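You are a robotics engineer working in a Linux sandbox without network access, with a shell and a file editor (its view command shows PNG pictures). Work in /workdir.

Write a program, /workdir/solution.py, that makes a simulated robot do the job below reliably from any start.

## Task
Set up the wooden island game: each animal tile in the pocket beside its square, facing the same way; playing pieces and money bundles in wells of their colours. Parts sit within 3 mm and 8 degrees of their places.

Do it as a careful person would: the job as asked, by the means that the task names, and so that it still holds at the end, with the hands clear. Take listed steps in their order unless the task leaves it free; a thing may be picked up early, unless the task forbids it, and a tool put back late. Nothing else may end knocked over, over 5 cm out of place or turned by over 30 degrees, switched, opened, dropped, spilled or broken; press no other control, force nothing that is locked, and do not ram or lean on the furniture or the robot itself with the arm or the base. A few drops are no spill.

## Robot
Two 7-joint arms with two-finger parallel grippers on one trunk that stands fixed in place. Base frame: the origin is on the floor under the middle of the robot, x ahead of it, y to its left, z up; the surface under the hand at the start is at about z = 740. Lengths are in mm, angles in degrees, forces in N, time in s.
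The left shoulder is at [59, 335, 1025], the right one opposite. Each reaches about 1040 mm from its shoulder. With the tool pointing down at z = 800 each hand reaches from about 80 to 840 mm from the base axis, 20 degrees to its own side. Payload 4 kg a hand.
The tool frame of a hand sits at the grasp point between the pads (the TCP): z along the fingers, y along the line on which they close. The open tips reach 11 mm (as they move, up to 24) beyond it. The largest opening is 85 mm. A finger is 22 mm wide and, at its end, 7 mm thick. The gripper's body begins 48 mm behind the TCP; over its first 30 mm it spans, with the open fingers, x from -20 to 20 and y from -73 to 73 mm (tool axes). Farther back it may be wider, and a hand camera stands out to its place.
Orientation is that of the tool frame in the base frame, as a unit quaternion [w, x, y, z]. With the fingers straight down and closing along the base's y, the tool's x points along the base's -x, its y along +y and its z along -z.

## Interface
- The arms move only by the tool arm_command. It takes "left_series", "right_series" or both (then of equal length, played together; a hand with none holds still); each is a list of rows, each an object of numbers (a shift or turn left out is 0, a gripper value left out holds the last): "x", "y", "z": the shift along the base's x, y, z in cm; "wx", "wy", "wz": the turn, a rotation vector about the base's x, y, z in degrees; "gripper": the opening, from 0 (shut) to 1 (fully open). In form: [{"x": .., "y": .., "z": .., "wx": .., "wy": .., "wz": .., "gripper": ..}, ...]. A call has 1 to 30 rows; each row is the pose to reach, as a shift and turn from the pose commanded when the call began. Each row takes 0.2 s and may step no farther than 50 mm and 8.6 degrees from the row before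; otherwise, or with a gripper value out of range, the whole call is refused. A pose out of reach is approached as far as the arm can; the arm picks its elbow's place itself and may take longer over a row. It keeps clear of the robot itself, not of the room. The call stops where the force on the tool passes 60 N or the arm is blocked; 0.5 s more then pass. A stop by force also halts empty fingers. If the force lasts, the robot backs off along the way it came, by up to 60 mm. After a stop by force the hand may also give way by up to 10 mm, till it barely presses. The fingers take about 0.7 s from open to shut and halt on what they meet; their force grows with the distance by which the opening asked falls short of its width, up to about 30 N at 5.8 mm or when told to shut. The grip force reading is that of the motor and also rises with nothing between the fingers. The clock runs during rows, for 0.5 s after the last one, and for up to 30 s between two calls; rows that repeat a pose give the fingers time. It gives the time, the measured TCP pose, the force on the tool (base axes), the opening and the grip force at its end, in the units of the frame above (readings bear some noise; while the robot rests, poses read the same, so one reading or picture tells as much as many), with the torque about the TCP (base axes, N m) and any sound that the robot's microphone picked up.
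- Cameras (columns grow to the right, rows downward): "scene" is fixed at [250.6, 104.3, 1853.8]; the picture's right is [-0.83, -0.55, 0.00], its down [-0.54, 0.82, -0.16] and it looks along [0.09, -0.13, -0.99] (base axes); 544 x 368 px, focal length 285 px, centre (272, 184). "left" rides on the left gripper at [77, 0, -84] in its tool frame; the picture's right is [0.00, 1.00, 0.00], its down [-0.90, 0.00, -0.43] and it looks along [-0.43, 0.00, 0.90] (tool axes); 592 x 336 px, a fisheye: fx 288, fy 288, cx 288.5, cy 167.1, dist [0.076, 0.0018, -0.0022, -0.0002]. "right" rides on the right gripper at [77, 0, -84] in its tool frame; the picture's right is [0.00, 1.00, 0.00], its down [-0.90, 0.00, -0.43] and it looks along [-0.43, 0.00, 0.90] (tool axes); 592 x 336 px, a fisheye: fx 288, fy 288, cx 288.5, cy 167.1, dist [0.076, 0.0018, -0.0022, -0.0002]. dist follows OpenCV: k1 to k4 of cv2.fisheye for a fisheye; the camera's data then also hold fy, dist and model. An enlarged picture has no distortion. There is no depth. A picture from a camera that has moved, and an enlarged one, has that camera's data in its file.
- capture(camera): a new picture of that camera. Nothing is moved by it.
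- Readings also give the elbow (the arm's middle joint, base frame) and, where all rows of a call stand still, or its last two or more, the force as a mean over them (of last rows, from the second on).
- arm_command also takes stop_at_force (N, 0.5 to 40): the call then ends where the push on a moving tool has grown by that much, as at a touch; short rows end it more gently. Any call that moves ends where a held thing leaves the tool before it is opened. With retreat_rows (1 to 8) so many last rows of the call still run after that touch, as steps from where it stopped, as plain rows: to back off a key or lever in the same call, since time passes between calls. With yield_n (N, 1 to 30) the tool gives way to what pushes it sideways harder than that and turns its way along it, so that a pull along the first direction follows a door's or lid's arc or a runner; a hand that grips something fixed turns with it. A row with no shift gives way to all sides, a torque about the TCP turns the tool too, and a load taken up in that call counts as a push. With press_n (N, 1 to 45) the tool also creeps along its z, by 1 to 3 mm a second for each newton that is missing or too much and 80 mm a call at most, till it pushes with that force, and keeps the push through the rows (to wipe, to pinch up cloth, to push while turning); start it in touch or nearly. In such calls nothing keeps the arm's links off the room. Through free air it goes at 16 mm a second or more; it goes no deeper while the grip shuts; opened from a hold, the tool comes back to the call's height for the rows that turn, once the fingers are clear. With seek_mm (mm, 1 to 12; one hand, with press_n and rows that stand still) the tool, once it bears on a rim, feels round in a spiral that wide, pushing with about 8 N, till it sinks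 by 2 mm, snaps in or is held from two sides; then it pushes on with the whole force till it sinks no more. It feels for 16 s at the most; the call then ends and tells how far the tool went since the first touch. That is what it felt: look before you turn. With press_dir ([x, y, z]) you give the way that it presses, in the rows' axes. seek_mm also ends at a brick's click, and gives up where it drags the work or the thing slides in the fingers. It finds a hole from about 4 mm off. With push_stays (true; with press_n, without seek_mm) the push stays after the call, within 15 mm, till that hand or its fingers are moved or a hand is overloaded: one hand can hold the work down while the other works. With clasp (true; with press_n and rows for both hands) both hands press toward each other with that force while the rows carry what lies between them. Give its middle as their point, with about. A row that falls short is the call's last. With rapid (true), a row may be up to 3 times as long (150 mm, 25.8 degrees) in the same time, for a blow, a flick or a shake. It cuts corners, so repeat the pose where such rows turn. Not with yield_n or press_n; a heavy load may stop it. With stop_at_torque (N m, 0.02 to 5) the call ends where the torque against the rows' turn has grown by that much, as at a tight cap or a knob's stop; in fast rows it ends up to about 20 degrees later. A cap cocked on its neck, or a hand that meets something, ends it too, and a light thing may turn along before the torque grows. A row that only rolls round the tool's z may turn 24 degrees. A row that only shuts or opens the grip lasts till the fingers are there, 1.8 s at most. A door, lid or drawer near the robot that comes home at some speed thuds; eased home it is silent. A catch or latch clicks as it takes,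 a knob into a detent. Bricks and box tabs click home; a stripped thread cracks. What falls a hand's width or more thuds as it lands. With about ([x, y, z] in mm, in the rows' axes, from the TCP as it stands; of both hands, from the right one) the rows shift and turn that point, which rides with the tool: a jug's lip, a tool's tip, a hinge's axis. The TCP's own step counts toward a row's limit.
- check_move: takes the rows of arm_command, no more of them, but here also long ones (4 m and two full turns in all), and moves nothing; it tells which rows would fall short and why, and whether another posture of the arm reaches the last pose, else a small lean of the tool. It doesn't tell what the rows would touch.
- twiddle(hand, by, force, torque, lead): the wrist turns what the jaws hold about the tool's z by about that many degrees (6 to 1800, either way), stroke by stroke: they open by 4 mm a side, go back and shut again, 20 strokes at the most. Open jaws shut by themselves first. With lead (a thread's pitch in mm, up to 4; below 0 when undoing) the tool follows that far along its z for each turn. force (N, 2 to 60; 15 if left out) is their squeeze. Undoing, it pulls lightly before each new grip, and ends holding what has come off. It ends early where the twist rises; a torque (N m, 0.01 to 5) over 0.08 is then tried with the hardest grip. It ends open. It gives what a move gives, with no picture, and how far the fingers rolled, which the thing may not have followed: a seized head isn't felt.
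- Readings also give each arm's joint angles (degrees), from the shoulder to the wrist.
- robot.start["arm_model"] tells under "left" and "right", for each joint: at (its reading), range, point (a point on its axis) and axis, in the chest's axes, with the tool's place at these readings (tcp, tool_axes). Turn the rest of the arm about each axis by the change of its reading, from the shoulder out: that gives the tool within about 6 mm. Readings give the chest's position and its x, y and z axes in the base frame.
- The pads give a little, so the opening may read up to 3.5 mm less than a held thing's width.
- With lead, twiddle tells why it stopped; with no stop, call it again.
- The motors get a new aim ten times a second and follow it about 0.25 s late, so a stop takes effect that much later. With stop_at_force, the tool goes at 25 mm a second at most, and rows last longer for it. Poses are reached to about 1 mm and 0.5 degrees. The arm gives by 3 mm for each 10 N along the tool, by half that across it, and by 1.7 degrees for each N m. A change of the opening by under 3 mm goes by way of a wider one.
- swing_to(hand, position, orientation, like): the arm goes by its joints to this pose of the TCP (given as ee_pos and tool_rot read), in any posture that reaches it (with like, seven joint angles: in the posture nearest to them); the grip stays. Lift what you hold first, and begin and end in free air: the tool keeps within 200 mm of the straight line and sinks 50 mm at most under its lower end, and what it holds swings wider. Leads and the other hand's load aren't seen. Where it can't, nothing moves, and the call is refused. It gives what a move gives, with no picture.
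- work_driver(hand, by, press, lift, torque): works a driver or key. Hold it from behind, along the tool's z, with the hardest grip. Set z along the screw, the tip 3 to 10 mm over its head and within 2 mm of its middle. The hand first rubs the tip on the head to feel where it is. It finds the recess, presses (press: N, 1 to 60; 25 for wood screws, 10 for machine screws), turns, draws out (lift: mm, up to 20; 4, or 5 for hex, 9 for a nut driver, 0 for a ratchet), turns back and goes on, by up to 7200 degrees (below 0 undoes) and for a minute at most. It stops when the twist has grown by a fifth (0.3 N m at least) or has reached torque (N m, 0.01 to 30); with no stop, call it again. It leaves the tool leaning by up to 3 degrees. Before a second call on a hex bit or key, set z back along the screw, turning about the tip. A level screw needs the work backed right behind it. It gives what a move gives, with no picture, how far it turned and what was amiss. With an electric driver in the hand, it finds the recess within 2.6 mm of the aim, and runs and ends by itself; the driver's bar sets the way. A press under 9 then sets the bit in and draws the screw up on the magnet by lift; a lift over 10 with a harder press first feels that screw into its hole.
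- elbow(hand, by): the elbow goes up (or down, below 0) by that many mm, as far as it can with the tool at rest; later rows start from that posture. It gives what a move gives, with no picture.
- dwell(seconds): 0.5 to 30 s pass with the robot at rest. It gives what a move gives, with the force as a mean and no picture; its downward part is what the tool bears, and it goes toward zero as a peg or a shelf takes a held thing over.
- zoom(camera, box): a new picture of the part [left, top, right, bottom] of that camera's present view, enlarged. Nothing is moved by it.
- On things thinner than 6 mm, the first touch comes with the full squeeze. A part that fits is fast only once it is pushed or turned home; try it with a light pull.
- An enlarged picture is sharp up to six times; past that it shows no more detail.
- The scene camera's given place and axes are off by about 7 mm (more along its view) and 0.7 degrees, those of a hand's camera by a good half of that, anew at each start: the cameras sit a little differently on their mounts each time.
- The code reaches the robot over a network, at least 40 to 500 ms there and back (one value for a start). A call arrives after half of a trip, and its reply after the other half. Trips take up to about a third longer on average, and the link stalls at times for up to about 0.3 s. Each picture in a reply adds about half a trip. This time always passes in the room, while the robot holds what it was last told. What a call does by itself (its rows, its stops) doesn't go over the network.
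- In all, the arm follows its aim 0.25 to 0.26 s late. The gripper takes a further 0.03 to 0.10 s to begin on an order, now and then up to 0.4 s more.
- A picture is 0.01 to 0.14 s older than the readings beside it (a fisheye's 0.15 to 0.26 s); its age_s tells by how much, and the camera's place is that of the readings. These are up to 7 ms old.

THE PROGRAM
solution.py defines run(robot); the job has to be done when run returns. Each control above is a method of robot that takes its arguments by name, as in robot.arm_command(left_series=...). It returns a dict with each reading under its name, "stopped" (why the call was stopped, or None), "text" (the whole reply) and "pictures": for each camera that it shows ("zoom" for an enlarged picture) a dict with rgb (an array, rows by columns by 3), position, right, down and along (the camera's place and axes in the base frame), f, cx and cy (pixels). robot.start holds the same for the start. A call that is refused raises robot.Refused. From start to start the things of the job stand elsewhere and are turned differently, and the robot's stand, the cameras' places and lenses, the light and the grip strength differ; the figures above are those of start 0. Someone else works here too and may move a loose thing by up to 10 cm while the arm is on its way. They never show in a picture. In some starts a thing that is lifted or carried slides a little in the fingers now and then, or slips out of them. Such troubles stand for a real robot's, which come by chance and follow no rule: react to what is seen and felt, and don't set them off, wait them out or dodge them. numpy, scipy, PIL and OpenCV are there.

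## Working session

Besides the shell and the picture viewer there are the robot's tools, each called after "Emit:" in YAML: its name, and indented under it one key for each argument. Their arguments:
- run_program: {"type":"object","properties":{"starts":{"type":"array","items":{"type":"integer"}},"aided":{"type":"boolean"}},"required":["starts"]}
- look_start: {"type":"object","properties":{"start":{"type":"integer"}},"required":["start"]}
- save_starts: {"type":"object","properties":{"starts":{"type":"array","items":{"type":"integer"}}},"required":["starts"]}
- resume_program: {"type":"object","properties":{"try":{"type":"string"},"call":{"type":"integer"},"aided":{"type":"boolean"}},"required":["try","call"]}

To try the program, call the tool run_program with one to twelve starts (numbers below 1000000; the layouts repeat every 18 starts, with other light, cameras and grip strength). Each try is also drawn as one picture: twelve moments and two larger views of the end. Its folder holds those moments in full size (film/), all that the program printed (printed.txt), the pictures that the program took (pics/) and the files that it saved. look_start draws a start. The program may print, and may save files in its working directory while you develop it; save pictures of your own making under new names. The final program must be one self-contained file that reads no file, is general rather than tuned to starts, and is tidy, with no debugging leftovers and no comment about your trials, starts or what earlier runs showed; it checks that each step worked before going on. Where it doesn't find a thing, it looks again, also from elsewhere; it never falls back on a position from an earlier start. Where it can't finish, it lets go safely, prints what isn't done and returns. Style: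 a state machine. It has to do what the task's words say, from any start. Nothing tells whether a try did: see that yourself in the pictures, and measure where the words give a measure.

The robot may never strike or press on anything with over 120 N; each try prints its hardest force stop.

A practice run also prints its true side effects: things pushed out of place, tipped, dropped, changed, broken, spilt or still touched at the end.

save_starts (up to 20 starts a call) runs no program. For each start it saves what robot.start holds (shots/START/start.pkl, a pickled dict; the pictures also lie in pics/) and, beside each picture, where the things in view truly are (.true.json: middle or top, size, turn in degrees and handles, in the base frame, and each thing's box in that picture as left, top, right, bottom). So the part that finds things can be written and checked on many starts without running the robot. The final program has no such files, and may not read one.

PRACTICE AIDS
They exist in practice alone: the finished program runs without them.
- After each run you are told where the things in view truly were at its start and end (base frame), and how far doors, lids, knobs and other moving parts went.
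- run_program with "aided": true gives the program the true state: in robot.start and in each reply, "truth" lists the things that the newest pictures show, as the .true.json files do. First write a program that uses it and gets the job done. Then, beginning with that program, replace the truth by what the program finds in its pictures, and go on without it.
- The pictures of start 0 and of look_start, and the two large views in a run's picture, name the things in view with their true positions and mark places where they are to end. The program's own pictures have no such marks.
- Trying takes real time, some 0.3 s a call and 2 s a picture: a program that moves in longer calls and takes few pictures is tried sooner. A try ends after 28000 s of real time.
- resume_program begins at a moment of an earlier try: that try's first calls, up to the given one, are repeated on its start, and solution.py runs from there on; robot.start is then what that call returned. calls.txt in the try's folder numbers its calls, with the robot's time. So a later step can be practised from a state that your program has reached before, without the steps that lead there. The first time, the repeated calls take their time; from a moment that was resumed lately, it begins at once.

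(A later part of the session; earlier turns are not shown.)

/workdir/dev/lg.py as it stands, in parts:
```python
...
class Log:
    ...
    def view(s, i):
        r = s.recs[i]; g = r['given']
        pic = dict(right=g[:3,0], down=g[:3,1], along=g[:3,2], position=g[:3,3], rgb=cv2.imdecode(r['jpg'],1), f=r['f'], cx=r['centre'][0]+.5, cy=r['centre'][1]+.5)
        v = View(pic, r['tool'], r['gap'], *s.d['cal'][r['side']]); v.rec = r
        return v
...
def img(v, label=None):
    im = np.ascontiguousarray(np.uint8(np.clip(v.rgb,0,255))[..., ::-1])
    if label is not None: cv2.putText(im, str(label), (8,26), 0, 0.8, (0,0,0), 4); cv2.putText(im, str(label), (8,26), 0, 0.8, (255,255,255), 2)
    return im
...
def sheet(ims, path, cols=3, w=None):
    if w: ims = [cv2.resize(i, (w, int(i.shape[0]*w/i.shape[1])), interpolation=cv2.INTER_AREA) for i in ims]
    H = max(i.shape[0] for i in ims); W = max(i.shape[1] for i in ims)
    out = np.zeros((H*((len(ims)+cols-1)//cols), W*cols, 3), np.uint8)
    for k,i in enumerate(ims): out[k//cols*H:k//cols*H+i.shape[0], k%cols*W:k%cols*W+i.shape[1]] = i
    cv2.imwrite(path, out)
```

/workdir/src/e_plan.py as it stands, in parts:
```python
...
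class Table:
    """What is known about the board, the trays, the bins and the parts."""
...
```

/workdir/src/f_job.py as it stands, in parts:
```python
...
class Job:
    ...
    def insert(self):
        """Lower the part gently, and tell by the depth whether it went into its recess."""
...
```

```bash
cd /workdir; cat src/d_arm.py
```

```text
# ---------------------------------------------------------------------------------- the arms

SHOULDER, UPPER_ARM, FOREARM, HAND = (59.0, 335.0, 0.0), 420.8, 314.4, 309.5
CAMERA_AT, CAMERA_PITCH = (77.0, 0.0, -84.0), 25.5
FULL_GAP = 85.0
SQUEEZE = 9.0  # how much less than a part's width the fingers are told to open
LET_GO = 3.0  # how far each finger opens to let a part go


def hand_pose(heading, pitch=0.0):
    """Fingers down, the camera on the side of the heading; pitch leans the fingers toward that side."""
    return turn(z=heading) @ turn(y=-pitch) @ turn(x=180)


def heading_of(pose):
    return bearing(pose[:3, 1]) + 90.0


def raised(pose, by):
    return shift(z=by) @ pose


def between(start, end, share, spin=None):
    """The pose on the straight way; spin is the turn about the vertical, else the shortest is taken."""
    spin = wrap(heading_of(end) - heading_of(start)) if spin is None else spin
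    rest = untwist(inverse(start) @ turn(z=-spin) @ end)[3:]
    pose = turn(z=share * spin) @ start @ turn(*share * rest)
    pose[:3, 3] = start[:3, 3] + share * (end[:3, 3] - start[:3, 3])
    return pose


def steps(start, end, length=45.0, spin=None):
    """The straight way as poses that are near enough to each other for rows."""
    turning = sum(np.linalg.norm(untwist(inverse(between(start, end, share, spin))
                                         @ between(start, end, share + 0.25, spin))[3:]) for share in (0, 0.25, 0.5, 0.75))
    count = int(max(np.linalg.norm(end[:3, 3] - start[:3, 3]) / length, turning / 8.0)) + 1
    return [between(start, end, (index + 1) / count, spin) for index in range(count)]


class Arm:
    """One arm with its gripper and camera."""

    def __init__(self, robot, side):
        self.robot, self.side = robot, side
        self.mirror = np.array([1.0, 1.0 if side == "right" else -1.0, 1.0])
        self.shoulder = robot.start["chest position"] + SHOULDER * self.mirror * [1, -1, 1]
        self.lens = robot.start["pictures"][side]
        self.mount, self.white = np.eye(4), np.ones(3)
        self.read(robot.start)
        self.aim = self.pose

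    def read(self, reply):
        value = lambda name: np.array(reply[f"{self.side}_{name}"], float)
        self.pose = shift(*value("ee_pos"))
        self.pose[:3, :3] = Rotation.from_quat(np.roll(value("tool_rot"), -1)).as_matrix()
        self.gap, self.force, self.joints = float(value("finger_gap")), value("force"), value("joint angles")
        self.stopped, self.text = reply["stopped"], reply["text"]

    def posture(self, pose):
        """Elbow-up joint angles for a pose and how awkward they are; out of reach, that is infinite."""
        axes = self.mirror[:, None] * pose[:3, :3] * self.mirror
        wrist = self.mirror * (pose[:3, 3] - HAND * pose[:3, 2] - self.shoulder)
        span = np.linalg.norm(wrist)
        if not 262 < span < 724:
            return None, np.inf
        ahead = wrist / span
        side = unit(np.array([-ahead[1], ahead[0], 0.0]))
        swivel = np.radians(np.arange(-24.0, 37.0, 6.0))[:, None]
        lean = np.arccos((UPPER_ARM ** 2 + span ** 2 - FOREARM ** 2) / (2 * UPPER_ARM * span))
        out = np.cos(swivel) * np.cross(ahead, side) - np.sin(swivel) * side
        upper = np.cos(lean) * ahead + np.sin(lean) * out
        fore = (wrist - UPPER_ARM * upper) / FOREARM
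        hinge = np.cos(swivel) * side + np.sin(swivel) * np.cross(ahead, side)
        dot = lambda a, b: np.sum(a * b, -1)
        angle = lambda a, b, axis: np.degrees(np.arctan2(dot(np.cross(a, b), axis), dot(a, b)))
        first, last = unit(np.cross(UP, upper)), unit(np.cross(fore, axes[:, 2]))
        first, last = (axis * np.where(dot(axis, hinge) < 0, -1, 1)[:, None] for axis in (first, last))
        joints = np.column_stack([angle([0, 1, 0], first, UP), angle(UP, upper, first), angle(hinge, first, upper),
                                  angle(upper, fore, hinge), angle(last, hinge, fore), angle(fore, axes[:, 2], last),
                                  angle(-axes[:, 1], last, axes[:, 2])])
        over = lambda values, easy: np.maximum(values - easy, 0.0)
        strain = (over(np.abs(joints[:, 2] + 20), 2) / 70 + over(np.abs(joints[:, 6]), 110) / 20
                  + over(np.abs(joints[:, 5]), 100) / 6 + over(-np.abs(joints[:, 5]), -20) / 8
                  + over(np.abs(joints[:, 4]), 50) / 20 + over(span, 690) / 15 + over(-span, -300) / 20)
        strain[(np.abs(joints) > [120, 120, 100, 143, 100, 112, 160]).any(1)] = np.inf
        return joints[np.argmin(strain)], float(strain.min())

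    def spin(self, start, end):
        """The turn about the vertical from pose to pose that keeps the wrist within its range."""
        short = wrap(heading_of(end) - heading_of(start))
        for spin in (short, short - 360 * np.sign(short)):
            rolls = [self.posture(between(start, end, share, spin))[0] for share in np.linspace(0, 1, 7)]
            if all(joints is not None for joints in rolls) and np.abs(np.diff([joints[6] for joints in rolls])).max() < 150:
                return spin
        return None

    def rows(self, poses, gap=None):
        rows = []
        for pose in poses:
            values = np.r_[(pose[:3, 3] - self.aim[:3, 3]) / 10, untwist(pose @ inverse(self.aim))[3:]]
            rows.append(dict(zip(("x", "y", "z", "wx", "wy", "wz"), values.round(4).tolist())))
            if gap is not None:
                rows[-1]["gripper"] = float(np.clip(gap / FULL_GAP, 0, 1))
        return {f"{self.side}_series": rows}

    def follow(self, poses, gap=None, **options):
        """Go through the poses; tells whether that was done without a stop."""
        for first in range(0, len(poses), 30):
            chunk = poses[first:first + 30]
            self.read(self.robot.arm_command(**self.rows(chunk, gap), **options))
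            arrived = not self.stopped and np.abs(untwist(inverse(chunk[-1]) @ self.pose)).max() < 8
            self.aim = chunk[-1] if arrived else self.pose
            if not arrived:
                return False
        return True

    def can_follow(self, poses):
        return "fall short" not in self.robot.check_move(**self.rows(poses[::-1][::len(poses) // 30 + 1][::-1]))["text"]

    def allowing(self, pose):
        """The aim for a pose near by, allowing for how far the tool now stands off its aim."""
        return shift(*(self.aim[:3, 3] - self.pose[:3, 3])) @ pose

    def set_gap(self, gap):
        self.follow([self.aim], gap)

    def move(self, pose, gap=None, length=45.0, rest=0, **options):
        return self.follow(steps(self.aim, pose, length) + [pose] * rest, gap, **options)

    def swing(self, pose, keep_posture=False):
        """Go to a pose by the joints, through free air; tells whether it got there."""
        joints, strain = (self.joints, 0.0) if keep_posture else self.posture(pose)
        if strain == np.inf:
            return False
        try:
            self.read(self.robot.swing_to(hand=self.side, position=pose[:3, 3].tolist(), like=joints.tolist(),
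                                          orientation=np.roll(Rotation.from_matrix(pose[:3, :3]).as_quat(), 1).tolist()))
        except self.robot.Refused:
            return False
        arrived = not self.stopped and np.abs(untwist(inverse(pose) @ self.pose)).max() < 5
        self.aim = pose if arrived else self.pose
        return arrived

    def above(self, pose, z):
        """The pose raised to at least z, and drawn in as far as the arm's reach needs."""
        pose = raised(pose, max(0.0, z - pose[2, 3]))
        wrist = pose[:3, 3] - HAND * pose[:3, 2] - self.shoulder
        excess = np.hypot(*wrist[:2]) - np.sqrt(max(712 ** 2 - wrist[2] ** 2, 0.0))
        return shift(*-max(excess, 0.0) * unit(wrist[:2])) @ pose

    def hovers_over(self, tool):
        """Whether the hand can go straight down to this pose."""
        return (flat_distance(tool[:3, 3], self.aim[:3, 3]) < 45 and self.aim[2, 3] - tool[2, 3] < 130
                and angle_between(tool[:3, 0], self.aim[:3, 0]) < 35)

    def viewpoints(self, point, distance, headings, pitches):
        """The reachable poses that aim the camera at a point, in the order of the choices given."""
        poses = [shift(*point) @ hand_pose(heading, pitch) @ turn(y=-CAMERA_PITCH) @ shift(z=-distance)
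                 @ turn(y=CAMERA_PITCH) @ inverse(shift(*CAMERA_AT)) for pitch in pitches for heading in headings]
        costs = [self.posture(pose)[1] + 0.25 * rank for rank, pose in enumerate(poses)]
        return [poses[index] for index in np.argsort(costs) if costs[index] < np.inf]

    def look(self, point=None, radius=0.0):
        """A picture of what lies within radius of a point, or of the whole table below."""
        self.read(self.robot.dwell(seconds=0.5))
        box = np.array([120.0, 0.0, 456.0, 220.0])
        if point is not None:
            x, y, z = apply(inverse(self.pose @ shift(*CAMERA_AT) @ turn(y=-CAMERA_PITCH)), point)
            middle = [self.lens["cx"], self.lens["cy"]] + self.lens["f"] * np.arctan2([y, -x], z)
            half = np.clip(self.lens["f"] * np.arctan2(radius, np.hypot(x, z)), 50, 168)
            middle = np.clip(middle, half, np.array(self.lens["rgb"].shape[1::-1]) - half)
            box = np.r_[middle - half, middle + half]
        picture = self.robot.zoom(camera=self.side, box=np.int32(box.round()).tolist())["pictures"]["zoom"]
        return View(picture, self.pose, self.gap, self.mount, self.white)
```

```bash
cd /workdir; cat src/e_plan.py
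```

```text
# ---------------------------------------------------------------------------------- the table

class Relief:
    """A height map of the table top, in cells of 1 mm."""
    ORIGIN, SHAPE = np.array([-200, -900]), (1400, 1800)

    def __init__(self, heights):
        self.heights = heights

    def cells(self, points):
        cells = np.int32(np.round(np.asarray(points)[..., :2] - self.ORIGIN))
        return np.clip(cells, 0, np.array(self.SHAPE) - 1)

    def add(self, points, top=None):
        """Enter the outline of these points, as high as the highest of them or as top."""
        cells = self.cells(points)
        low, high = cells.min(0), cells.max(0) + 1
        mask = cv2.fillConvexPoly(np.zeros(high - low, np.uint8), cv2.convexHull((cells - low)[:, ::-1]), 1) > 0
        window = self.heights[low[0]:high[0], low[1]:high[1]]
        window[mask] = np.maximum(window[mask], points[:, 2].max()) if top is None else top

    def under(self, points):
        cells = self.cells(points)
        return self.heights[cells[..., 0], cells[..., 1]]

    def widened(self, by):
        return Relief(cv2.dilate(self.heights, cv2.getStructuringElement(cv2.MORPH_ELLIPSE, (2 * by + 1,) * 2)))

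    def clearance(self, pose, points):
        points = apply(pose, points)
        return float((points[:, 2] - self.under(points)).min())


def slab(pose, size, margin=0.0):
    """The corners of a box that has this pose at the middle of its top."""
    half = np.array(size[:2]) / 2 + margin
    return apply(pose, box_corners((*-half, -size[2]), (*half, 0.0)))


class Table:
    """What is known about the board, the trays, the bins and the parts."""

    def __init__(self, board, views):
        self.board, self.level = board, board[2, 3] - BOARD[2]
        self.faces, self.face_merits = read_squares(views, board), {}
        self.print = np.exp(mosaic(views, board, BOARD[:2], 1.0)[0]) - 6
        self.parts, self.trays, self.bins = {}, [], []
        self.ground = self.map_ground()
        for found, size, outline, dark in ((self.trays, TRAY, np.subtract(TRAY, 8), True), (self.bins, BIN, BIN, False)):
            inside = box_surface(*slab(shift(), size, -25)[[0, -1]], 20.0)
            for score, pose in find_outlines(views, shift(540, 0, self.level + size[2]), (860, 1500), outline, dark):
                if score > (0.6 if dark else 0.75) and self.ground.under(apply(pose, inside)).max() < self.level + 1:
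                    found.append(pose)
                    self.ground = self.map_ground()

    def map_ground(self):
        ground = Relief(np.full(Relief.SHAPE, self.level, np.float32))
        ground.add(slab(self.board, BOARD))
        for pose in self.trays:
            ground.add(slab(pose, TRAY))
        for pose in self.bins:
            ground.add(slab(pose, BIN, 3))
            ground.add(slab(raised(pose, HEAP), BIN, -25))
        return ground

    def seat(self, name):
        return self.board @ seat_on_board(name)

    def on_board(self, pose, margin=0.0):
        return bool((np.abs(apply(inverse(self.board), pose[:3, 3])[:2]) < np.array(BOARD[:2]) / 2 + margin).all())

    def sight_board(self, view, hidden=(), afar=False):
        """The board's fit in this view, or None. The board is noted there, with what lies on it."""
        view, guess = view.without(self.solids() + list(hidden)), self.board
        if afar:
            guess = spot_board([view], guess, (800, 800), range(-45, 46, 3))[1]
        fit = fit_board(view, guess)
        if fit:
            board = level_pose(*fit.pose[:2, 3], self.board[2, 3], bearing(fit.pose[:3, 0]))
            self.parts.update({name: board @ inverse(self.board) @ pose
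                               for name, pose in self.parts.items() if self.on_board(pose)})
            self.board = board
            self.ground = self.map_ground()
        return fit

    def floors(self, point, reach):
        """The levels that a part can rest on within reach of a point."""
        levels = self.ground.under(point[:2] + np.vstack([[0, 0], reach * ring(12)]))
        return sorted({float(level) for level in levels if level < self.level + BIN[2] / 2})

    def relief(self, but=None):
        """The height map with all known parts but one."""
        relief = Relief(self.ground.heights.copy())
        for name, pose in self.parts.items():
            if name != but and kind_of(name) == "piece":
                for solid in solids_of(name, pose):
                    relief.add(solid)
            elif name != but:
                for cell in itertools.product((-1, 0, 1), repeat=2):
                    relief.add(apply(pose, corners_of(name) * [1 / 3, 1 / 3, 1] + size_of(name) / 3 * [*cell, 0]))
        return relief

    def solids(self):
        return [solid for name, pose in self.parts.items() for solid in solids_of(name, pose, 1.0)]

    def explained(self, view, name, others):
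        """The mask of what may have this part's colour and is known to be something else."""
        plane = np.array([[0, 1, (1 - BOARD[0]) / 2], [1, 0, (1 - BOARD[1]) / 2], [0, 0, 0], [0, 0, 1]])
        camera = np.array([[view.f, 0, view.centre[0], 0], [0, view.f, view.centre[1], 0], [0, 0, 1, 0]])
        printed = cv2.dilate(np.uint8(has_paint(self.print, name, 0.2)), np.ones((5, 5)))
        mask = cv2.warpPerspective(printed, camera @ inverse(view.pose) @ self.board @ plane, view.clear.shape[::-1])
        for pose in self.bins:
            view.paint(mask, slab(pose, BIN, 2), 1)
        for other, pose in others.items():
            if other != name and kind_of(other) != "piece":
                view.paint(mask, apply(pose, corners_of(other, 1.0)), 1)
        return mask > 0

    def find(self, view, wanted=None):
        """The fits of the parts that this view shows; the wanted one is looked for harder."""
        height = min(float(self.ground.under(view.aim_on(self.level))) / 2 + self.level / 2 + 17, self.level + 25)
        tiles = {name: face for name, face in self.faces.items() if kind_of(name) == "tile"}
        squares = [(self.board @ square_on_board(name))[:3, 3] for name in tiles]
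        found = find_faces(view, tiles, height, squares)
        for name in names_of("bundle") + names_of("piece"):
            others = {other: pose for other, pose in self.parts.items() if self.on_board(pose)}
            explained = self.explained(view, name, others | {other: fit.pose for other, fit in found.items()})
            if kind_of(name) == "piece":
                fit = find_piece(view, name, explained, self.floors, height)
            else:
                fit = find_bundle(view, name, explained, height + 3)
                fit = fit and self.learn_face(view, name, fit)
            if fit:
                found[name] = fit
        for more in (4, 18) if wanted in self.faces else ():
            if wanted not in found:
                faces = tiles if wanted in tiles else {wanted: self.faces[wanted]}
                fit = find_faces(view, faces, height + more, squares).get(wanted)
                if fit and (wanted in tiles or has_ground(view, wanted, fit.pose)):
                    found[wanted] = fit
        return found

    def learn_face(self, view, name, fit):
        """Keep the clearest picture of a bundle's face; a poorer fit is checked against that."""
        merit = fit.support ** 4 * fit.seen ** 2 * view.scale_at(fit.pose[:3, 3])
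        if merit <= self.face_merits.get(name, 0.0):
            return fit_face(view, name, self.faces[name], fit.pose)
        self.faces[name], self.face_merits[name] = face_seen(view, name, fit.pose), merit
        return fit

    def track(self, view, name, guess, sink=3.0):
        """The fit of a part that is thought to be near a pose, and within sink of its height; or None."""
        if kind_of(name) != "piece":
            starts = [guess] + [guess @ shift(x, y) for x, y in 4 * ring(6)]
            fits = (fit_face(view, name, self.faces[name], start, (5, 5, sink + 2, 8, 8, 8)) for start in starts)
            return next(filter(None, fits), None)
        guesses = [guess @ twist([x, y, 0, *lean, 0]) for x in (-2, 0, 2) for y in (-2, 0, 2)
                   for lean in np.vstack([[0, 0], 11 * ring(8)])]
        return fit_piece(view, name, guesses, self.explained(view, name, {}), (3, 3, sink, 8, 8, 0))

    def seated(self, view, name):
        """Whether this view shows the part down in its recess."""
        board = self.sight_board(view, solids_of(name, self.seat(name), 3.0))
        if not board:
            return False
        seat = board.pose @ seat_on_board(name)
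        if kind_of(name) == "piece":
            fit = fit_piece(view, name, [seat], self.explained(view, name, {}), (3, 3, 0.05, 0.05, 0.05, 0),
                            self.board[2, 3] + 1)
        else:
            fit = name in self.faces and fit_face(view, name, self.faces[name], seat, (3, 3, 3, 5, 5, 5))
        if not fit:
            return False
        errors = apply(inverse(seat) @ fit.pose, corners_of(name)) - corners_of(name)
        return bool(np.linalg.norm(errors.mean(0)[:2]) < 1.8 and np.abs(errors).max() < 2.5)


# ---------------------------------------------------------------------------------- planning

@dataclass
class Grip:
    """The tool's pose in a part's frame, the part's width between the pads, and a cost."""
    tool: np.ndarray
    width: float
    cost: float


@dataclass
class Move:
    """One part's way from where it lies to a goal: its seat, or a spot to be gripped anew."""
    arm: Arm
    grip: Grip
    gap: float
    cost: float
    goal: np.ndarray = None
    final: bool = True


def grip_at(name, heading, pitch, corner, low, cost):
    """The grip whose lowest fingertip corner is at corner along the heading, low over the part's base."""
    size = size_of(name)
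    width = size[0 if heading % 180 else 1]
    tool = (turn(z=heading) @ shift(corner, 0, low - size[2] / 2) @ hand_pose(0, pitch)
            @ shift(11 if pitch >= 0 else -11, 0, -tip_reach(width - 1)))
    return Grip(tool, width, cost)


def is_lying(name, pose):
    return kind_of(name) == "piece" and abs(pose[2, 2]) < 0.7


def grips_on(name, pose):
    """The ways to hold a part that has this pose."""
    if is_lying(name, pose):
        return [grip_at(name, bearing(-pose[2, :2]), 65, -1.8, 1.5, 0.0)]
    piece, grips = kind_of(name) == "piece", []
    for heading, (pitch, corner, cost) in itertools.product(
            range(0, 360, 30 if piece else 90),
            ((0, -11, 0), (15, -7, 0.8), (-15, 7, 1.6), (30, -3, 2.2), (-30, 3, 4.0), (45, 0, 5.0))):
        room = 0.0 if piece else size_of(name)[1 if heading % 180 else 0] / 2 - 11
        for slide, low in itertools.product({0.0, -room, room}, (4.3, 6.5) if piece else (4.5, 7.5)):
            grips.append(grip_at(name, heading, pitch, corner + slide, low, cost + abs(slide) / 9 + 2.5 * (low > 5)))
    return grips


def approach_of(tool):
    """The most upward way along which the open fingers clear what lies between them."""
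    return unit(UP - tool[2, 1] * tool[:3, 1])


class Planner:
    """Chooses the arm, the grip and, if need be, a spot on the way for one part."""

    def __init__(self, table, arms, name, doubts):
        self.table, self.arms, self.name, self.doubts = table, arms, name, doubts
        self.relief = table.relief(but=name)
        self.tight, self.roomy = self.relief.widened(1), self.relief.widened(5)

    def room_cost(self, tool, width, gap):
        """The cost of the hand's nearness to things at this pose and on the way in."""
        points = hand_points(round(gap))
        way_in = [shift(*back * approach_of(tool)) @ tool for back in (0, 12, 30)]
        if (self.tight.clearance(tool, hand_points(round(width))) < 0.1
                or min(self.tight.clearance(pose, points) for pose in way_in) < 0.1):
            return np.inf
        return 1.5 * (self.roomy.clearance(tool, points) < 0.1)

    def picks(self, pose, limit=np.inf):
        """The possible ways to take the part from a pose, the cheapest first."""
        moves = []
        for grip in grips_on(self.name, pose):
            if grip.cost > limit:
                continue
            tool = pose @ grip.tool
            gaps = [min(grip.width + 2 * margin, FULL_GAP) for margin in (6.5, 3.5)]
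            cost, gap = min((self.room_cost(tool, grip.width, gap) + 0.7 * rank, gap) for rank, gap in enumerate(gaps))
            for arm in self.arms if cost < np.inf else ():
                doubt = sum(weight for other, failed, weight in self.doubts
                            if other is arm and angle_between(failed[:3, 0], tool[:3, 0]) < 10)
                reach = flat_distance(arm.shoulder, tool[:3, 3]) / 500 + 0.8 * (not arm.hovers_over(tool))
                moves.append(Move(arm, grip, gap, grip.cost + cost + doubt + reach + arm.posture(tool)[1]))
        return sorted((move for move in moves if move.cost < np.inf), key=lambda move: move.cost)

    def put(self, pick, pose, goal):
        """The pick completed to a move that ends at the goal, or None."""
        start, options = pose @ pick.grip.tool, []
        if self.relief.clearance(goal, box_surface(*corners_of(self.name, -1.0)[[0, -1]], 6.0)) < -RECESS - 1:
            return None
        for yaw in range(0, 360, 30) if kind_of(self.name) == "piece" else (0,):
            end = goal @ turn(z=yaw) @ pick.grip.tool
            cost = self.room_cost(end, pick.grip.width, pick.grip.width + 2 * LET_GO)
            if cost < np.inf:
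                cost += pick.arm.posture(end)[1] + abs(wrap(heading_of(end) - heading_of(start))) / 300
                options.append((cost, yaw, end))
        for cost, yaw, end in sorted(option for option in options if option[0] < np.inf):
            if pick.arm.spin(raised(start, 40), raised(end, 40)) is not None:
                return replace(pick, cost=pick.cost + cost, goal=goal @ turn(z=yaw))
        return None

    def direct(self, pose, limit=np.inf):
        """The cheapest move from a pose into the seat, or None."""
        best = None
        for pick in () if is_lying(self.name, pose) else self.picks(pose, limit):
            if pick.cost > (best.cost if best else limit):
                break
            move = self.put(pick, pose, self.table.seat(self.name))
            if move and move.cost < (best.cost if best else limit):
                best = move
        return best

    def spots(self):
        """Free, level places between the board, trays and bins; the middle ones first."""
        table = self.table
        rim = [slab(table.board, BOARD)] + [slab(pose, TRAY) for pose in table.trays] + [slab(pose, BIN) for pose in table.bins]
        outline = cv2.convexHull(np.float32(np.vstack(rim)[:, :2]))
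        around = np.vstack([radius * ring(24) for radius in np.arange(4, size_of(self.name)[0] / 2 + 26, 7)])
        spots = []
        for spot in itertools.product(range(260, 800, 25), range(-500, 501, 25)):
            heights = self.relief.under(spot + around)
            if np.ptp(heights) < 1 and heights[0] < table.level + TRAY[2] + 1 and cv2.pointPolygonTest(outline, spot, True) > 30:
                spots.append(shift(*spot, heights[0] + size_of(self.name)[2] / 2))
        spots.sort(key=lambda spot: flat_distance(spot[:3, 3], (420, 0)))
        return [spot for index, spot in enumerate(spots)
                if all(flat_distance(spot[:3, 3], other[:3, 3]) > 30 for other in spots[:index])][:40]

    def relay(self, pose, limit):
        """The cheapest move to a spot from which the part can go into its seat, or None."""
        picks, options = self.picks(pose), []
        yaws = (0,) if kind_of(self.name) == "piece" else range(0, 360, 90)
        for spot, yaw in itertools.product(self.spots(), yaws):
            goal = spot @ turn(z=yaw)
            first = next(filter(None, (self.put(pick, pose, goal) for pick in picks[:8] if pick.cost < limit)), None)
            second = first and self.direct(goal, min(limit - first.cost, 7.0))
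            if second:
                limit = first.cost + second.cost
                options.append(replace(first, cost=limit, final=False))
                if len(options) > 2 or limit < picks[0].cost + 2.5:
                    break
        return options[-1] if options else None

    def aside(self, move, pose):
        """The move that takes a held part from this pose to the nearest free spot, or None."""
        spots = sorted(self.spots(), key=lambda spot: flat_distance(spot[:3, 3], pose[:3, 3]))
        yaw = 0.0 if kind_of(self.name) == "piece" else bearing(pose[:3, 0])
        found = next(filter(None, (self.put(move, pose, spot @ turn(z=yaw)) for spot in spots)), None)
        return found and replace(found, final=False)

    def plan(self):
        pose = self.table.parts[self.name]
        move = self.direct(pose)
        if move and move.cost < 7:
            return move
        return self.relay(pose, move.cost - 3 if move else np.inf) or move


def next_probe(misses):
    """How far a recess most likely lies from where it is seen, after misses at these offsets."""
    grid = 0.25 * (np.indices((25, 25)).reshape(2, -1).T - 12)
    near = lambda spot: np.linalg.norm(grid - spot, axis=1) < 0.7
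    belief = np.exp(-np.linalg.norm(grid, axis=1) / 0.6)
    for miss in misses:
        belief[near(miss)] *= 0.2
    return max(grid, key=lambda spot: belief[near(spot)].sum())
```

```bash
cd /workdir; cat src/f_job.py
```

```text
# ---------------------------------------------------------------------------------- the job

class GiveUp(Exception):
    """The job cannot go on."""


class Job:
    """The state machine: each state does one step, checks it and returns the next state."""
    TRIES, PROBES, REVIEWS = 8, 10, 3

    def __init__(self, robot):
        self.robot = robot
        self.arms = [Arm(robot, "right"), Arm(robot, "left")]
        self.arm = self.table = self.name = self.move = None
        self.held = None  # the pose of the held part in the tool's frame
        self.views, self.parked, self.done = [], set(), set()
        self.misses = []  # the tool's poses where the held part met its recess's rim
        self.tries = dict.fromkeys(PLACES, 0)
        self.doubts = {name: [] for name in PLACES}
        self.searches = self.reviews = self.detours = 0
        self.stopping = False

    def run(self):
        state = self.survey
        while state:
            try:
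                state = state()
            except (GiveUp, self.robot.Refused) as trouble:
                print("Stopped:", trouble)
                state, self.stopping = None if self.stopping else self.finish, True
        for name in PLACES:
            if name not in self.done:
                print(f"Not done: the {name} was not seen in its place.")

    # Getting about

    @property
    def level(self):
        return self.table.level if self.table else TABLE_GUESS

    @property
    def carried(self):
        return self.arm.pose @ self.held

    def rise(self, arm):
        return arm.aim[2, 3] > self.level + 150 or arm.move(arm.above(arm.aim, self.level + 160))

    def park(self, arm):
        if arm not in self.parked and self.rise(arm):
            side = -arm.mirror[1]
            if any(arm.swing(shift(x, 520 * side, self.level + 280) @ hand_pose(30 * side)) for x in (350, 420)):
                self.parked.add(arm)
        return arm in self.parked

    def way_to(self, arm, end, margin):
        """Rows up, across and down to a pose, no higher than is needed; None if out of reach."""
        start, points = arm.aim, hand_points(round(arm.gap))
        spin = arm.spin(raised(start, 30), raised(end, 30))
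        if spin is None:
            return None
        if self.held is not None:
            points = np.vstack([points, apply(self.held, box_surface(*corners_of(self.name)[[0, -1]], 8.0))])
        if any(name not in self.table.parts for name in names_of("piece")):
            margin += SIZE["piece"][2]
        relief = self.table.relief(but=self.name if self.held is not None else None).widened(10)
        z = margin + max(pose[2, 3] - relief.clearance(pose, points) for pose in [start] + steps(start, end, 12, spin))
        up, over = arm.above(start, z), arm.above(end, z)
        return steps(start, up, 25) + [up] + steps(up, over, 45, spin) + [over] + steps(over, end, 20) + [end]

    def go(self, arm, pose):
        """Bring an empty hand to a pose, with the other one out of the way; tells whether it got there."""
        joints, strain = arm.posture(pose)
        if strain == np.inf or not all(self.park(other) for other in self.arms if other is not arm):
            return False
        self.arm = arm
        self.parked.discard(arm)
        if self.table and np.abs(joints - arm.joints).max() < 30:
            way = self.way_to(arm, pose, 12)
            if way and arm.follow(way, FULL_GAP):
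                return True
        high = arm.above(pose, self.level + 160)
        return (self.rise(arm) and arm.swing(high)
                and (np.allclose(high, pose) and arm.gap > 80 or arm.move(pose, FULL_GAP, rest=1)))

    def look_at(self, point, distance, headings=(0,), pitches=(25, 12, 40, 0), radius=None, arm=None):
        """A view of a point from the first of the viewpoints that an arm gets to, or None."""
        nearest = sorted(self.arms, key=lambda other: flat_distance(other.shoulder, point) - 150 * (other is self.arm))
        for arm in [arm] if arm else nearest:
            for pose in arm.viewpoints(point, distance, headings, pitches)[:3]:
                if self.go(arm, pose):
                    return arm.look(point if radius else None, radius)
        return None

    def sees_part(self, view, harder=True):
        """Note where this view shows parts; tells whether the present one is among them."""
        parts, found = self.table.parts, self.table.find(view, self.name if harder else None)
        for name, fit in found.items():
            near = name not in parts or flat_distance(parts[name][:3, 3], fit.pose[:3, 3]) < 120
            if name not in self.done and (near or name == self.name or kind_of(name) != "piece"):
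                parts[name] = fit.pose
        return self.name in found

    def sees_seated(self, view):
        """Whether the view shows the present part in its seat; if so, it is done."""
        if self.table.seated(view, self.name):
            self.table.parts[self.name] = self.table.seat(self.name)
            self.done.add(self.name)
        return self.name in self.done

    def lost_hold(self):
        return self.arm.gap < self.move.grip.width - SQUEEZE + 2.5

    # The states: taking stock

    def survey(self):
        """Photograph the whole table from above."""
        for arm in self.arms:
            side = -arm.mirror[1]
            for x, y in ((330, 450), (650, 450), (650, 150), (330, 150)):
                pitches = (25, 12, 40) if x > 400 else (12, 0)
                view = self.look_at((x, y * side, self.level), 410, (20 * side * self.searches,), pitches, arm=arm)
                if view:
                    self.views.append((arm, view))
        return self.calibrate

    def calibrate(self):
        """Find the board, and on its print the cameras' places and colour casts."""
        views = [view for _, view in self.views]
        score, board = spot_board(views, shift(500, 0, self.level + BOARD[2]), (1000, 1300), range(-180, 180, 4))
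        cameras = {arm: score > 0.15 and self.sightings(arm, board) for arm in self.arms[::-1]}
        if not all(cameras.values()):
            self.searches += 1
            if self.searches > 2:
                raise GiveUp("the cameras could not be calibrated on the board")
            self.views.clear()
            return self.survey
        mounts, board, _ = calibrate(*cameras.values())
        for (arm, sightings), mount in zip(cameras.items(), mounts):
            arm.mount, arm.white = mount, white_of(sightings, board)
            self.views += [(arm, view) for view, _ in sightings]
        for arm, view in self.views:
            view.correct(arm.mount, arm.white)
        self.table = Table(board, [view for _, view in self.views])
        return self.take_stock

    def sightings(self, arm, board):
        """Views of the board from several sides that agree with each other, with their fits; or None."""
        side, sightings = -arm.mirror[1], []
        for heading, pitch, distance in ((-95, 10, 250), (-20, 42, 270), (50, 8, 230), (0, 20, 300), (-60, 30, 300)):
            view = self.look_at(board[:3, 3] + [0, 40 * side, 0], distance,
                                [(heading + more) * side for more in (0, -15, 15)], (pitch, pitch + 8), 260, arm)
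            fit = view and fit_board(view, spot_board([view], board, (640, 640), (-3, 0, 3))[1], loose=True)
            if fit:
                sightings.append((view, fit))
            if len(sightings) >= 3 and calibrate(sightings)[2] < 0.7:
                return sightings
        return None

    def take_stock(self):
        """Find the parts in the pictures taken so far."""
        best = {}
        for _, view in self.views:
            for name, fit in self.table.find(view).items():
                merit = fit.support * fit.seen * view.scale_at(fit.pose[:3, 3]) ** 0.2
                if merit > best.get(name, 0.0):
                    best[name], self.table.parts[name] = merit, fit.pose
        self.views.clear()
        return self.choose

    def choose(self):
        """Take the next part: what lies loose on the board, then tiles, pieces and bundles, the nearest first."""
        def rank(name):
            pose, delay = self.table.parts.get(name), max(self.tries[name] - 3, 0)
            if pose is None:
                return list(SIZE).index(kind_of(name)) + delay, np.inf
            way = flat_distance(pose[:3, 3], self.arm.pose[:3, 3]) + flat_distance(pose[:3, 3], self.arm.shoulder)
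            return (-1 if self.table.on_board(pose) else list(SIZE).index(kind_of(name))) + delay, way

        waiting = [name for name in PLACES if name not in self.done and self.tries[name] < self.TRIES]
        if not waiting:
            return self.review
        self.name = min(waiting, key=rank)
        self.tries[self.name] += 1
        return self.approach if self.name in self.table.parts else self.search

    def find_again(self):
        """Look around the place where the part was last known."""
        point = np.r_[self.table.parts.pop(self.name)[:2, 3], self.level + 20]
        for distance, headings in ((230, (heading_of(self.arm.aim), 0, 40, -40)), (290, (70, -70, 110, -110)),
                                   (180, (0, 180, 140, -140))):
            view = self.look_at(point, distance, headings, (12, 25, 0, 40), 0.65 * distance)
            if view and self.sees_part(view):
                return self.choose
        return self.search

    def search(self):
        """Look over the table for a part that is missing, from new viewpoints each time."""
        self.searches += 1
        offset, headings = 60 * ring(5)[2 * self.searches % 5], np.roll([0, 50, -50], self.searches)
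        for index, y in enumerate(np.array([450, 225, 0, -225, -450]) * -self.arm.mirror[1]):
            for x in (330, 530, 740)[::-1 if index % 2 else 1]:
                view = self.look_at(np.r_[np.add((x, y), offset), self.level], 330, headings)
                if view:
                    self.table.faces = read_squares([view], self.table.board) | self.table.faces
                    if self.sees_part(view):
                        return self.approach
        self.tries[self.name] += 1
        return self.choose

    # The states: moving one part

    def approach(self):
        """Hover over the part, look closely, and settle on the move."""
        table, name = self.table, self.name
        for _ in range(4):
            pose = table.parts[name]
            move = Planner(table, self.arms, name, self.doubts[name]).plan()
            if not move:
                self.tries[name] = max(self.tries[name], 4)
                return self.find_again
            tool = pose @ move.grip.tool
            hover = raised(tool, 55)
            hover = move.arm.above(hover, hover[2, 3] + 14 - table.relief().widened(8).clearance(hover, hand_points(85)))
            if not self.go(move.arm, hover):
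                self.doubts[name].append((move.arm, tool, 10.0))
                continue
            view = move.arm.look(pose[:3, 3], 95)
            if flat_distance(pose[:3, 3], table.seat(name)[:3, 3]) < 15 and self.sees_seated(view):
                return self.choose
            if not self.sees_part(view, harder=False):
                fit = table.track(view, name, pose)
                if not fit:
                    return self.find_again
                table.parts[name] = fit.pose
            self.move = Planner(table, [move.arm], name, self.doubts[name]).plan()
            if self.move and move.arm.hovers_over(table.parts[name] @ self.move.grip.tool):
                return self.grip
        return self.choose

    def grip(self):
        """Go down around the part, close on it and check its width."""
        arm, move, pose = self.arm, self.move, self.table.parts[self.name]
        tool = pose @ move.grip.tool
        ready, hover = shift(*(size_of(self.name)[2] + 6) * approach_of(tool)) @ tool, arm.aim
        down = arm.move(ready, move.gap, 20, rest=3) and arm.move(arm.allowing(tool), length=4, rest=1, stop_at_force=4)
        if down:
            if np.linalg.norm(arm.pose[:3, 3] - tool[:3, 3]) > 1.2:
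                arm.move(arm.allowing(tool), rest=1, stop_at_force=4)
            arm.set_gap(move.grip.width - SQUEEZE)
            if -4.5 < arm.gap - move.grip.width < 2.5:
                self.held, self.misses, self.detours = inverse(arm.pose) @ pose, [], 0
                self.held[1, 3] = 0.0
                return self.carry
        gone = down and self.lost_hold()
        if not gone:
            self.doubts[self.name].append((arm, tool, 1.0))
        arm.set_gap(move.gap)
        arm.follow(steps(arm.aim, ready) + steps(ready, hover))
        return self.find_again if gone else self.choose

    def carry(self):
        """Bring the part to just over its goal."""
        arm = self.arm
        end = raised(self.move.goal @ inverse(self.held), 20)
        way = self.way_to(arm, end, 14)
        if way and arm.can_follow(way):
            arrived = arm.follow(way)
        else:
            arrived = (self.rise(arm) and not self.lost_hold() and arm.swing(arm.above(end, self.level + 160))
                       and not self.lost_hold() and arm.move(end, length=25, rest=1))
        self.table.parts[self.name] = self.carried
        if self.lost_hold():
            return self.recover
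        if arrived:
            return self.align
        self.detours += 1
        return self.carry if self.detours < 2 else self.set_aside

    def align(self):
        """Measure the part in the fingers against the board."""
        table, name = self.table, self.name
        view = self.arm.look(self.carried[:3, 3], 85)
        if self.lost_hold():
            return self.recover
        fit = table.track(view, name, self.carried, 0.1 if self.misses else 3.0)
        if not fit and name in table.faces:
            fit = find_faces(view, {name: table.faces[name]}, self.carried[2, 3] + size_of(name)[2] / 2).get(name)
        if fit:
            self.held = inverse(self.arm.pose) @ fit.pose
        if self.move.final:
            if not fit and name in table.faces:
                return self.set_aside
            board = table.sight_board(view, solids_of(name, self.carried, 2.0))
            if not board:
                return self.find_board
            self.move.goal = board.pose @ seat_on_board(name)
        if kind_of(name) == "piece":
            self.move.goal = self.move.goal @ turn(z=untwist(inverse(self.move.goal) @ self.carried)[5])
        return self.insert if self.move.final else self.set_down

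    def find_board(self):
        """The board does not show where it was: look for it from higher up."""
        arm, table = self.arm, self.table
        self.detours += 1
        if self.detours > 3 or not arm.move(arm.above(arm.aim, self.level + 130 + 40 * self.detours)):
            return self.recover if self.lost_hold() else self.set_aside
        before = table.board
        if table.sight_board(arm.look(table.board[:3, 3], 300), solids_of(self.name, self.carried, 2.0), afar=True):
            self.move.goal = table.board @ inverse(before) @ self.move.goal
            return self.carry
        return self.find_board

    def insert(self):
        """Lower the part gently, and tell by the depth whether it went into its recess."""
        arm, goal = self.arm, self.move.goal
        probe = next_probe([((tool @ self.held) - goal)[:2, 3] for tool in self.misses])
        end = shift(*probe) @ goal @ inverse(self.held)
        over = raised(end, RECESS + 5)
        if not arm.swing(over, keep_posture=True) and not arm.move(over, length=10, rest=2):
            return self.recover if self.lost_hold() else self.set_aside
        arm.move(raised(arm.aim, -RECESS - 8), length=1.0, stop_at_force=3)
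        self.table.parts[self.name] = self.carried
        if self.lost_hold():
            return self.recover
        height = self.carried[2, 3] - goal[2, 3]
        if height < RECESS / 2:
            return self.release
        self.held = inverse(arm.pose) @ raised(self.carried, RECESS - height)
        self.misses.append(arm.pose)
        arm.move(raised(arm.aim, 12), length=6, rest=1)
        return self.align if len(self.misses) < self.PROBES else self.set_aside

    def set_aside(self):
        """The part cannot go to its goal as it is held: choose a free spot, or else what lies below."""
        self.move.final = False
        self.doubts[self.name].append((self.arm, self.arm.pose, 1.0))
        move = self.detours < 6 and Planner(self.table, [self.arm], self.name, []).aside(self.move, self.carried)
        self.detours += 3
        if move:
            self.move = move
            return self.carry
        return self.put_below

    def put_below(self):
        """Make what lies right below the part its goal."""
        drop = self.table.relief(but=self.name).clearance(self.carried, corners_of(self.name))
        self.move.goal, self.move.final = raised(self.carried, -drop), False
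        return self.set_down

    def set_down(self):
        """Lower the part until it rests."""
        arm = self.arm
        end = self.move.goal @ inverse(self.held)
        if arm.move(raised(end, 8), length=20, rest=1):
            arm.move(arm.allowing(raised(end, -12)), length=1.0, stop_at_force=2.5)
        self.tries[self.name] -= 0.5
        return self.release

    def release(self):
        """Let go and draw back."""
        arm = self.arm
        self.table.parts[self.name], self.held = self.carried, None
        arm.set_gap(self.move.grip.width + 2 * LET_GO)
        arm.move(raised(arm.aim, size_of(self.name)[2] + 8), length=10)
        if self.stopping:
            return self.finish
        return self.inspect if self.move.final else self.choose

    def inspect(self):
        """See that the part sits in its recess."""
        self.arm.move(raised(self.arm.aim, 18), FULL_GAP, 6)
        self.sees_seated(self.arm.look(self.table.seat(self.name)[:3, 3], 80))
        return self.choose

    def recover(self):
        """The part has left the fingers: lift and open them, then look where it went."""
        self.table.parts[self.name], self.held = self.carried, None
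        self.arm.move(self.arm.above(self.arm.aim, self.level + 110))
        self.arm.set_gap(FULL_GAP)
        return self.find_again

    # The states: the end

    def review(self):
        """Look over the board once more; a part that is not seen in its seat is taken up again."""
        table, unseen = self.table, set(self.done)
        self.reviews += 1
        for x, y in np.array([[-80, 120], [80, 120], [80, -120], [-80, -120]]) * [1, -self.arm.mirror[1]]:
            view = self.look_at(apply(table.board, (x, y, 0)), 200, (0, 40, -40), (12, 25, 0), 135)
            if view and (table.sight_board(view) or table.sight_board(view, afar=True)):
                unseen -= {name for name in unseen
                           if view.shows(apply(table.seat(name), corners_of(name))) > 0.99 and table.seated(view, name)}
        self.done -= unseen
        for self.name in sorted(unseen):
            for headings in ((0, 40, -40), (90, -90)):
                view = self.look_at(table.seat(self.name)[:3, 3], 150, headings, (0, 12, 25), 80)
                if view and self.sees_seated(view):
                    break
            else:
                self.tries[self.name] = min(self.tries[self.name], 3)
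        return self.choose if unseen - self.done and self.reviews < self.REVIEWS else self.finish

    def finish(self):
        """Put down what is held and take the hands clear."""
        self.stopping = True
        if self.held is not None:
            return self.put_below
        for arm in self.arms:
            self.park(arm)
        return None


def run(robot):
    Job(robot).run()
```

```bash
cd /workdir; cat dev/shim.py dev/lg.py dev/ed.py; ls runs; ls runs/* | head -60
```

```text
# ======== development shim (never in the final file)
import pickle as _pk, time as _tm, traceback as _tb
np.set_printoptions(precision=2, suppress=True, linewidth=200)
_L = dict(views=[], t=0.0, truth={}, job=None, t0=_tm.time(), n=0)
_CAP = 1700
def _p(*a): print('%6.1f' % _L['t'], *a)
def _v(a): return '[' + ' '.join('%.1f' % x for x in a) + ']'
class _Robot:
    def __init__(s, r): s.r = r; s.start = r.start; s.Refused = r.Refused; s._truth(r.start)
    def _truth(s, rep):
        t = rep.get('truth')
        if t:
            if isinstance(t, dict): t = t.get('things', [x for v in t.values() if isinstance(v, list) for x in v])
            for x in t:
                if isinstance(x, dict) and 'name' in x: _L['truth'][x['name']] = x
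    def __getattr__(s, k):
        def f(**kw):
            _L['n'] += 1
            if _L['t'] > _CAP and not _L['job'].stopping: raise GiveUp('dev time cap')
            try: rep = getattr(s.r, k)(**kw)
            except s.Refused as e:
                _p('   REFUSED', k, e); raise
            _L['t'] = rep.get('time', _L['t']); s._truth(rep)
            if k == 'check_move' and 'short' in rep['text']: _p('   CHECK', rep['text'][:300])
            if rep.get('stopped') and 'as much as was asked' not in rep['stopped']: _p('   STOP #%d' % _L['n'], k, rep['stopped'][:200])
            extra = [l for l in rep['text'].split('\n') if not l.startswith(('time', 'left', 'right', 'chest', 'stopped'))] if k in ('arm_command', 'swing_to', 'dwell') else []
            if extra: _p('   TEXT', extra)
            return rep
        return f
def _pose(P): return '(%.1f %.1f %.1f yaw %.1f tilt %.1f)' % (*P[:3, 3], bearing(P[:3, 0]), angle_between(P[:3, 2], UP))
def _wrap(cls, name, after=None, before=None):
    old = getattr(cls, name)
    def f(self, *a, **k):
        if before: before(self, *a, **k)
        r = old(self, *a, **k)
        if after: after(r, self, *a, **k)
        return r
    f.__name__ = name
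    setattr(cls, name, f)
for _n in [n for n in vars(Job) if n in 'survey calibrate take_stock search approach find_again grip carry align insert set_down release recover review finish inspect find_board set_aside put_below'.split()]:
    _wrap(Job, _n, before=lambda j, n=_n: _p(n.upper(), j.name, 'try', j.tries.get(j.name), '#%d' % _L['n'], 'real %.0f' % (_tm.time() - _L['t0'])))
_wrap(Job, 'take_stock', after=lambda r, j: _p('   STOCK missing', [n for n in PLACES if n not in j.table.parts], 'bad', [(n, _err(n, p)) for n, p in j.table.parts.items() if n in _L['truth'] and np.linalg.norm(p[:3, 3] - _L['truth'][n]['centre']) > 7]))
def _look(v, arm, *a, **k):
    j = _L['job']; v.index = len(_L['views'])
    _L['views'].append(dict(side=arm.side, jpg=cv2.imencode('.png', v.raw)[1], given=v.given, f=v.f, centre=v.centre, tool=v.tool, gap=v.gap, board=j.table and j.table.board,
                            name=j.name, held=j.held, parts=dict(j.table.parts) if j.table else {}, truth=dict(_L['truth']), done=set(j.done)))
    _p('   view', v.index, arm.side, 'f %.0f' % v.f, 'j', _v(arm.joints))
_wrap(Arm, 'look', after=_look)
def _err(n, P):
    t = _L['truth'].get(n)
    return '' if not t else 'err %s' % _v(P[:3, 3] - t['centre'])
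_wrap(Table, 'find', after=lambda r, *a, **k: [_p('   found', n, _pose(f.pose), '%.2f %.2f' % (f.support, f.seen), _err(n, f.pose)) for n, f in r.items()])
_wrap(Table, 'track', after=lambda f, t, v, n, g, *a, **k: _p('   track', n, *((_pose(f.pose), _v(untwist(inverse(g) @ f.pose)), '%.2f %.2f' % (f.support, f.seen), _err(n, f.pose)) if f else ['NONE'])))
_wrap(Table, 'seated', after=lambda r, t, v, n, *a, **k: _p('   SEATED' if r else '   NOT SEATED', n, _err(n, t.seat(n))))
_wrap(Table, '__init__', after=lambda r, t, *a: _p('   board', _pose(t.board), 'trays', [_pose(p) for p in t.trays], 'bins', [_pose(p) for p in t.bins], len(t.faces), [(_v(untwist(a.mount)), a.white) for a in _L['job'].arms]))
def _plan(m, pl, *a):
    _p('   plan', *((m.arm.side, 'head %.0f pitch %.0f' % (heading_of(m.grip.tool), np.degrees(np.arcsin(m.grip.tool[2, 0]))), _v(m.grip.tool[:3, 3]), 'w', float(m.grip.width), 'gap', float(m.gap), 'cost %.1f' % m.cost, 'final' if m.final else 'RELAY ' + _pose(m.goal)) if m else ['NONE']), '%.1fs' % (_tm.time() - pl.t0))
for _n in ('plan', 'aside'): _wrap(Planner, _n, before=lambda pl, *a: setattr(pl, 't0', _tm.time()), after=_plan)
_wrap(Arm, 'follow', after=lambda r, arm, poses, gap=None, **k: _p('   rows', len(poses), r, 'guard' if k else '', 'off', _v(arm.pose[:3, 3] - poses[-1][:3, 3]), 'gap', arm.gap, 'F', _v(arm.force)))
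_wrap(Arm, 'swing', after=lambda r, arm, pose, *a, **k: _p('   swing', r, arm.side, _v(pose[:3, 3]), 'off', _v(arm.pose[:3, 3] - pose[:3, 3])))
def _ins(r, j):
    if j.held is not None: _p('   IN' if r.__name__ == 'release' else '   MISS', j.name, _v(untwist(inverse(j.move.goal) @ j.carried)))
_wrap(Job, 'insert', after=_ins)
_fb = fit_board
def fit_board(view, guess, loose=False):
    f = _fb(view, guess, loose); _p('   boardfit', *((_pose(f.pose), '%.2f' % f.support, len(f.matches[0])) if f else ['NONE'])); return f
_cal = calibrate
def calibrate(*s):
    r = _cal(*s); _p('   cal', [_v(untwist(m)) for m in r[0]], _pose(r[1]), '%.2f' % r[2]); return r
def run(robot):
    j = _L['job'] = Job(_Robot(robot))
    try: j.run()
    except Exception: print('CRASH', _tb.format_exc())
    t = j.table
    _pk.dump(dict(views=_L['views'], cal={a.side: (a.mount, a.white) for a in j.arms}, table=t and {k: v for k, v in vars(t).items() if k != 'ground'}), open('log.pkl', 'wb'))
    _p('END done', len(j.done), 'tries', {k: v for k, v in j.tries.items() if v != 1}, 'real %.0f' % (_tm.time() - _L['t0']))
import sys, pickle, subprocess, os, types
import numpy as np, cv2
np.set_printoptions(precision=2, suppress=True, linewidth=200)
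src = ''.join(open('/workdir/src/'+f).read() for f in sorted(os.listdir('/workdir/src')) if f.endswith('.py'))
open('/tmp/prog.py','w').write(src)
sys.path.insert(0,'/tmp')
from prog import *
import prog
class Log:
    def __init__(s, run):
        import glob
        s.dir = glob.glob('/workdir/runs/%03d_*' % run)[0] if isinstance(run,int) else run
        s.d = pickle.load(open(s.dir+'/log.pkl','rb')); s.recs = s.d['views']
    def view(s, i):
        r = s.recs[i]; g = r['given']
        pic = dict(right=g[:3,0], down=g[:3,1], along=g[:3,2], position=g[:3,3], rgb=cv2.imdecode(r['jpg'],1), f=r['f'], cx=r['centre'][0]+.5, cy=r['centre'][1]+.5)
        v = View(pic, r['tool'], r['gap'], *s.d['cal'][r['side']]); v.rec = r
        return v
    def table(s, i=None):
        t = Table.__new__(Table); vars(t).update(s.d['table'])
        if i is not None:
            t.parts = dict(s.recs[i]['parts'])
            if s.recs[i].get('board') is not None: t.board = s.recs[i]['board']
        t.ground = t.map_ground()
        return t
def P(P): return '(%.1f %.1f %.1f yaw %.1f tilt %.1f)' % (*P[:3, 3], bearing(P[:3, 0]), angle_between(P[:3, 2], UP))
def img(v, label=None):
    im = np.ascontiguousarray(np.uint8(np.clip(v.rgb,0,255))[..., ::-1])
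    if label is not None: cv2.putText(im, str(label), (8,26), 0, 0.8, (0,0,0), 4); cv2.putText(im, str(label), (8,26), 0, 0.8, (255,255,255), 2)
    return im
def dots(im, v, pts, c=(0,0,255), r=1):
    for p in v.project(pts): cv2.circle(im, tuple(np.int32(p*16).tolist()), r*16, c, -1, cv2.LINE_AA, 4)
    return im
def sheet(ims, path, cols=3, w=None):
    if w: ims = [cv2.resize(i, (w, int(i.shape[0]*w/i.shape[1])), interpolation=cv2.INTER_AREA) for i in ims]
    H = max(i.shape[0] for i in ims); W = max(i.shape[1] for i in ims)
    out = np.zeros((H*((len(ims)+cols-1)//cols), W*cols, 3), np.uint8)
    for k,i in enumerate(ims): out[k//cols*H:k//cols*H+i.shape[0], k%cols*W:k%cols*W+i.shape[1]] = i
    cv2.imwrite(path, out)
def sub(path, old, new):
    s=open(path).read(); assert s.count(old)==1,(path,old[:60],s.count(old)); open(path,'w').write(s.replace(old,new))
def between(path, a, b, new):
    s=open(path).read(); i=s.index(a); j=s.index(b,i) if b else len(s); open(path,'w').write(s[:i]+new+s[j:])
A,B,C,D,E,F=['/workdir/src/'+n for n in 'a_model.py b_vision.py c_find.py d_arm.py e_plan.py f_job.py'.split()]
S='/workdir/dev/shim.py'
002_start1
003_start0
004_start0
005_start0
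006_start0
007_start0
008_start0
009_start0
runs/002_start1:
pics

runs/003_start0:
calls.txt
film
film.png
pics
printed.txt
solution.py

runs/004_start0:
calls.txt
film
film.png
pics
printed.txt
solution.py
x1.pkl

runs/005_start0:
calls.txt
film
film.png
pics
printed.txt
solution.py
x1.pkl

runs/006_start0:
calls.txt
film
film.png
pics
printed.txt
solution.py
x2.pkl

runs/007_start0:
calls.txt
film
film.png
pics
printed.txt
solution.py
x3.pkl

runs/008_start0:
calls.txt
film
film.png
pics
printed.txt
solution.py

runs/009_start0:
calls.txt
film
film.png
log.pkl
```

```bash
cd /workdir; cat > /tmp/o1.py <<'EOF'
import sys; sys.path.insert(0,'/workdir/dev')
from lg import *
L=Log(9)
print(L.d['table'].keys())
board=L.d['table']['board']
views=[L.view(i) for i in range(14)]
T=Table(board, views)
pickle.dump(T, open('/tmp/T9.pkl','wb'))
ims=[]
for i in (87,200,125,151,157,213):
    v=L.view(i); im=img(v,i); ims.append(im)
sheet(ims,'pics/s1.png',3,w=600)
EOF
python3 /tmp/o1.py
```

```text
dict_keys(['board', 'level', 'emblems', 'print', 'parts', 'trays', 'bins'])
```

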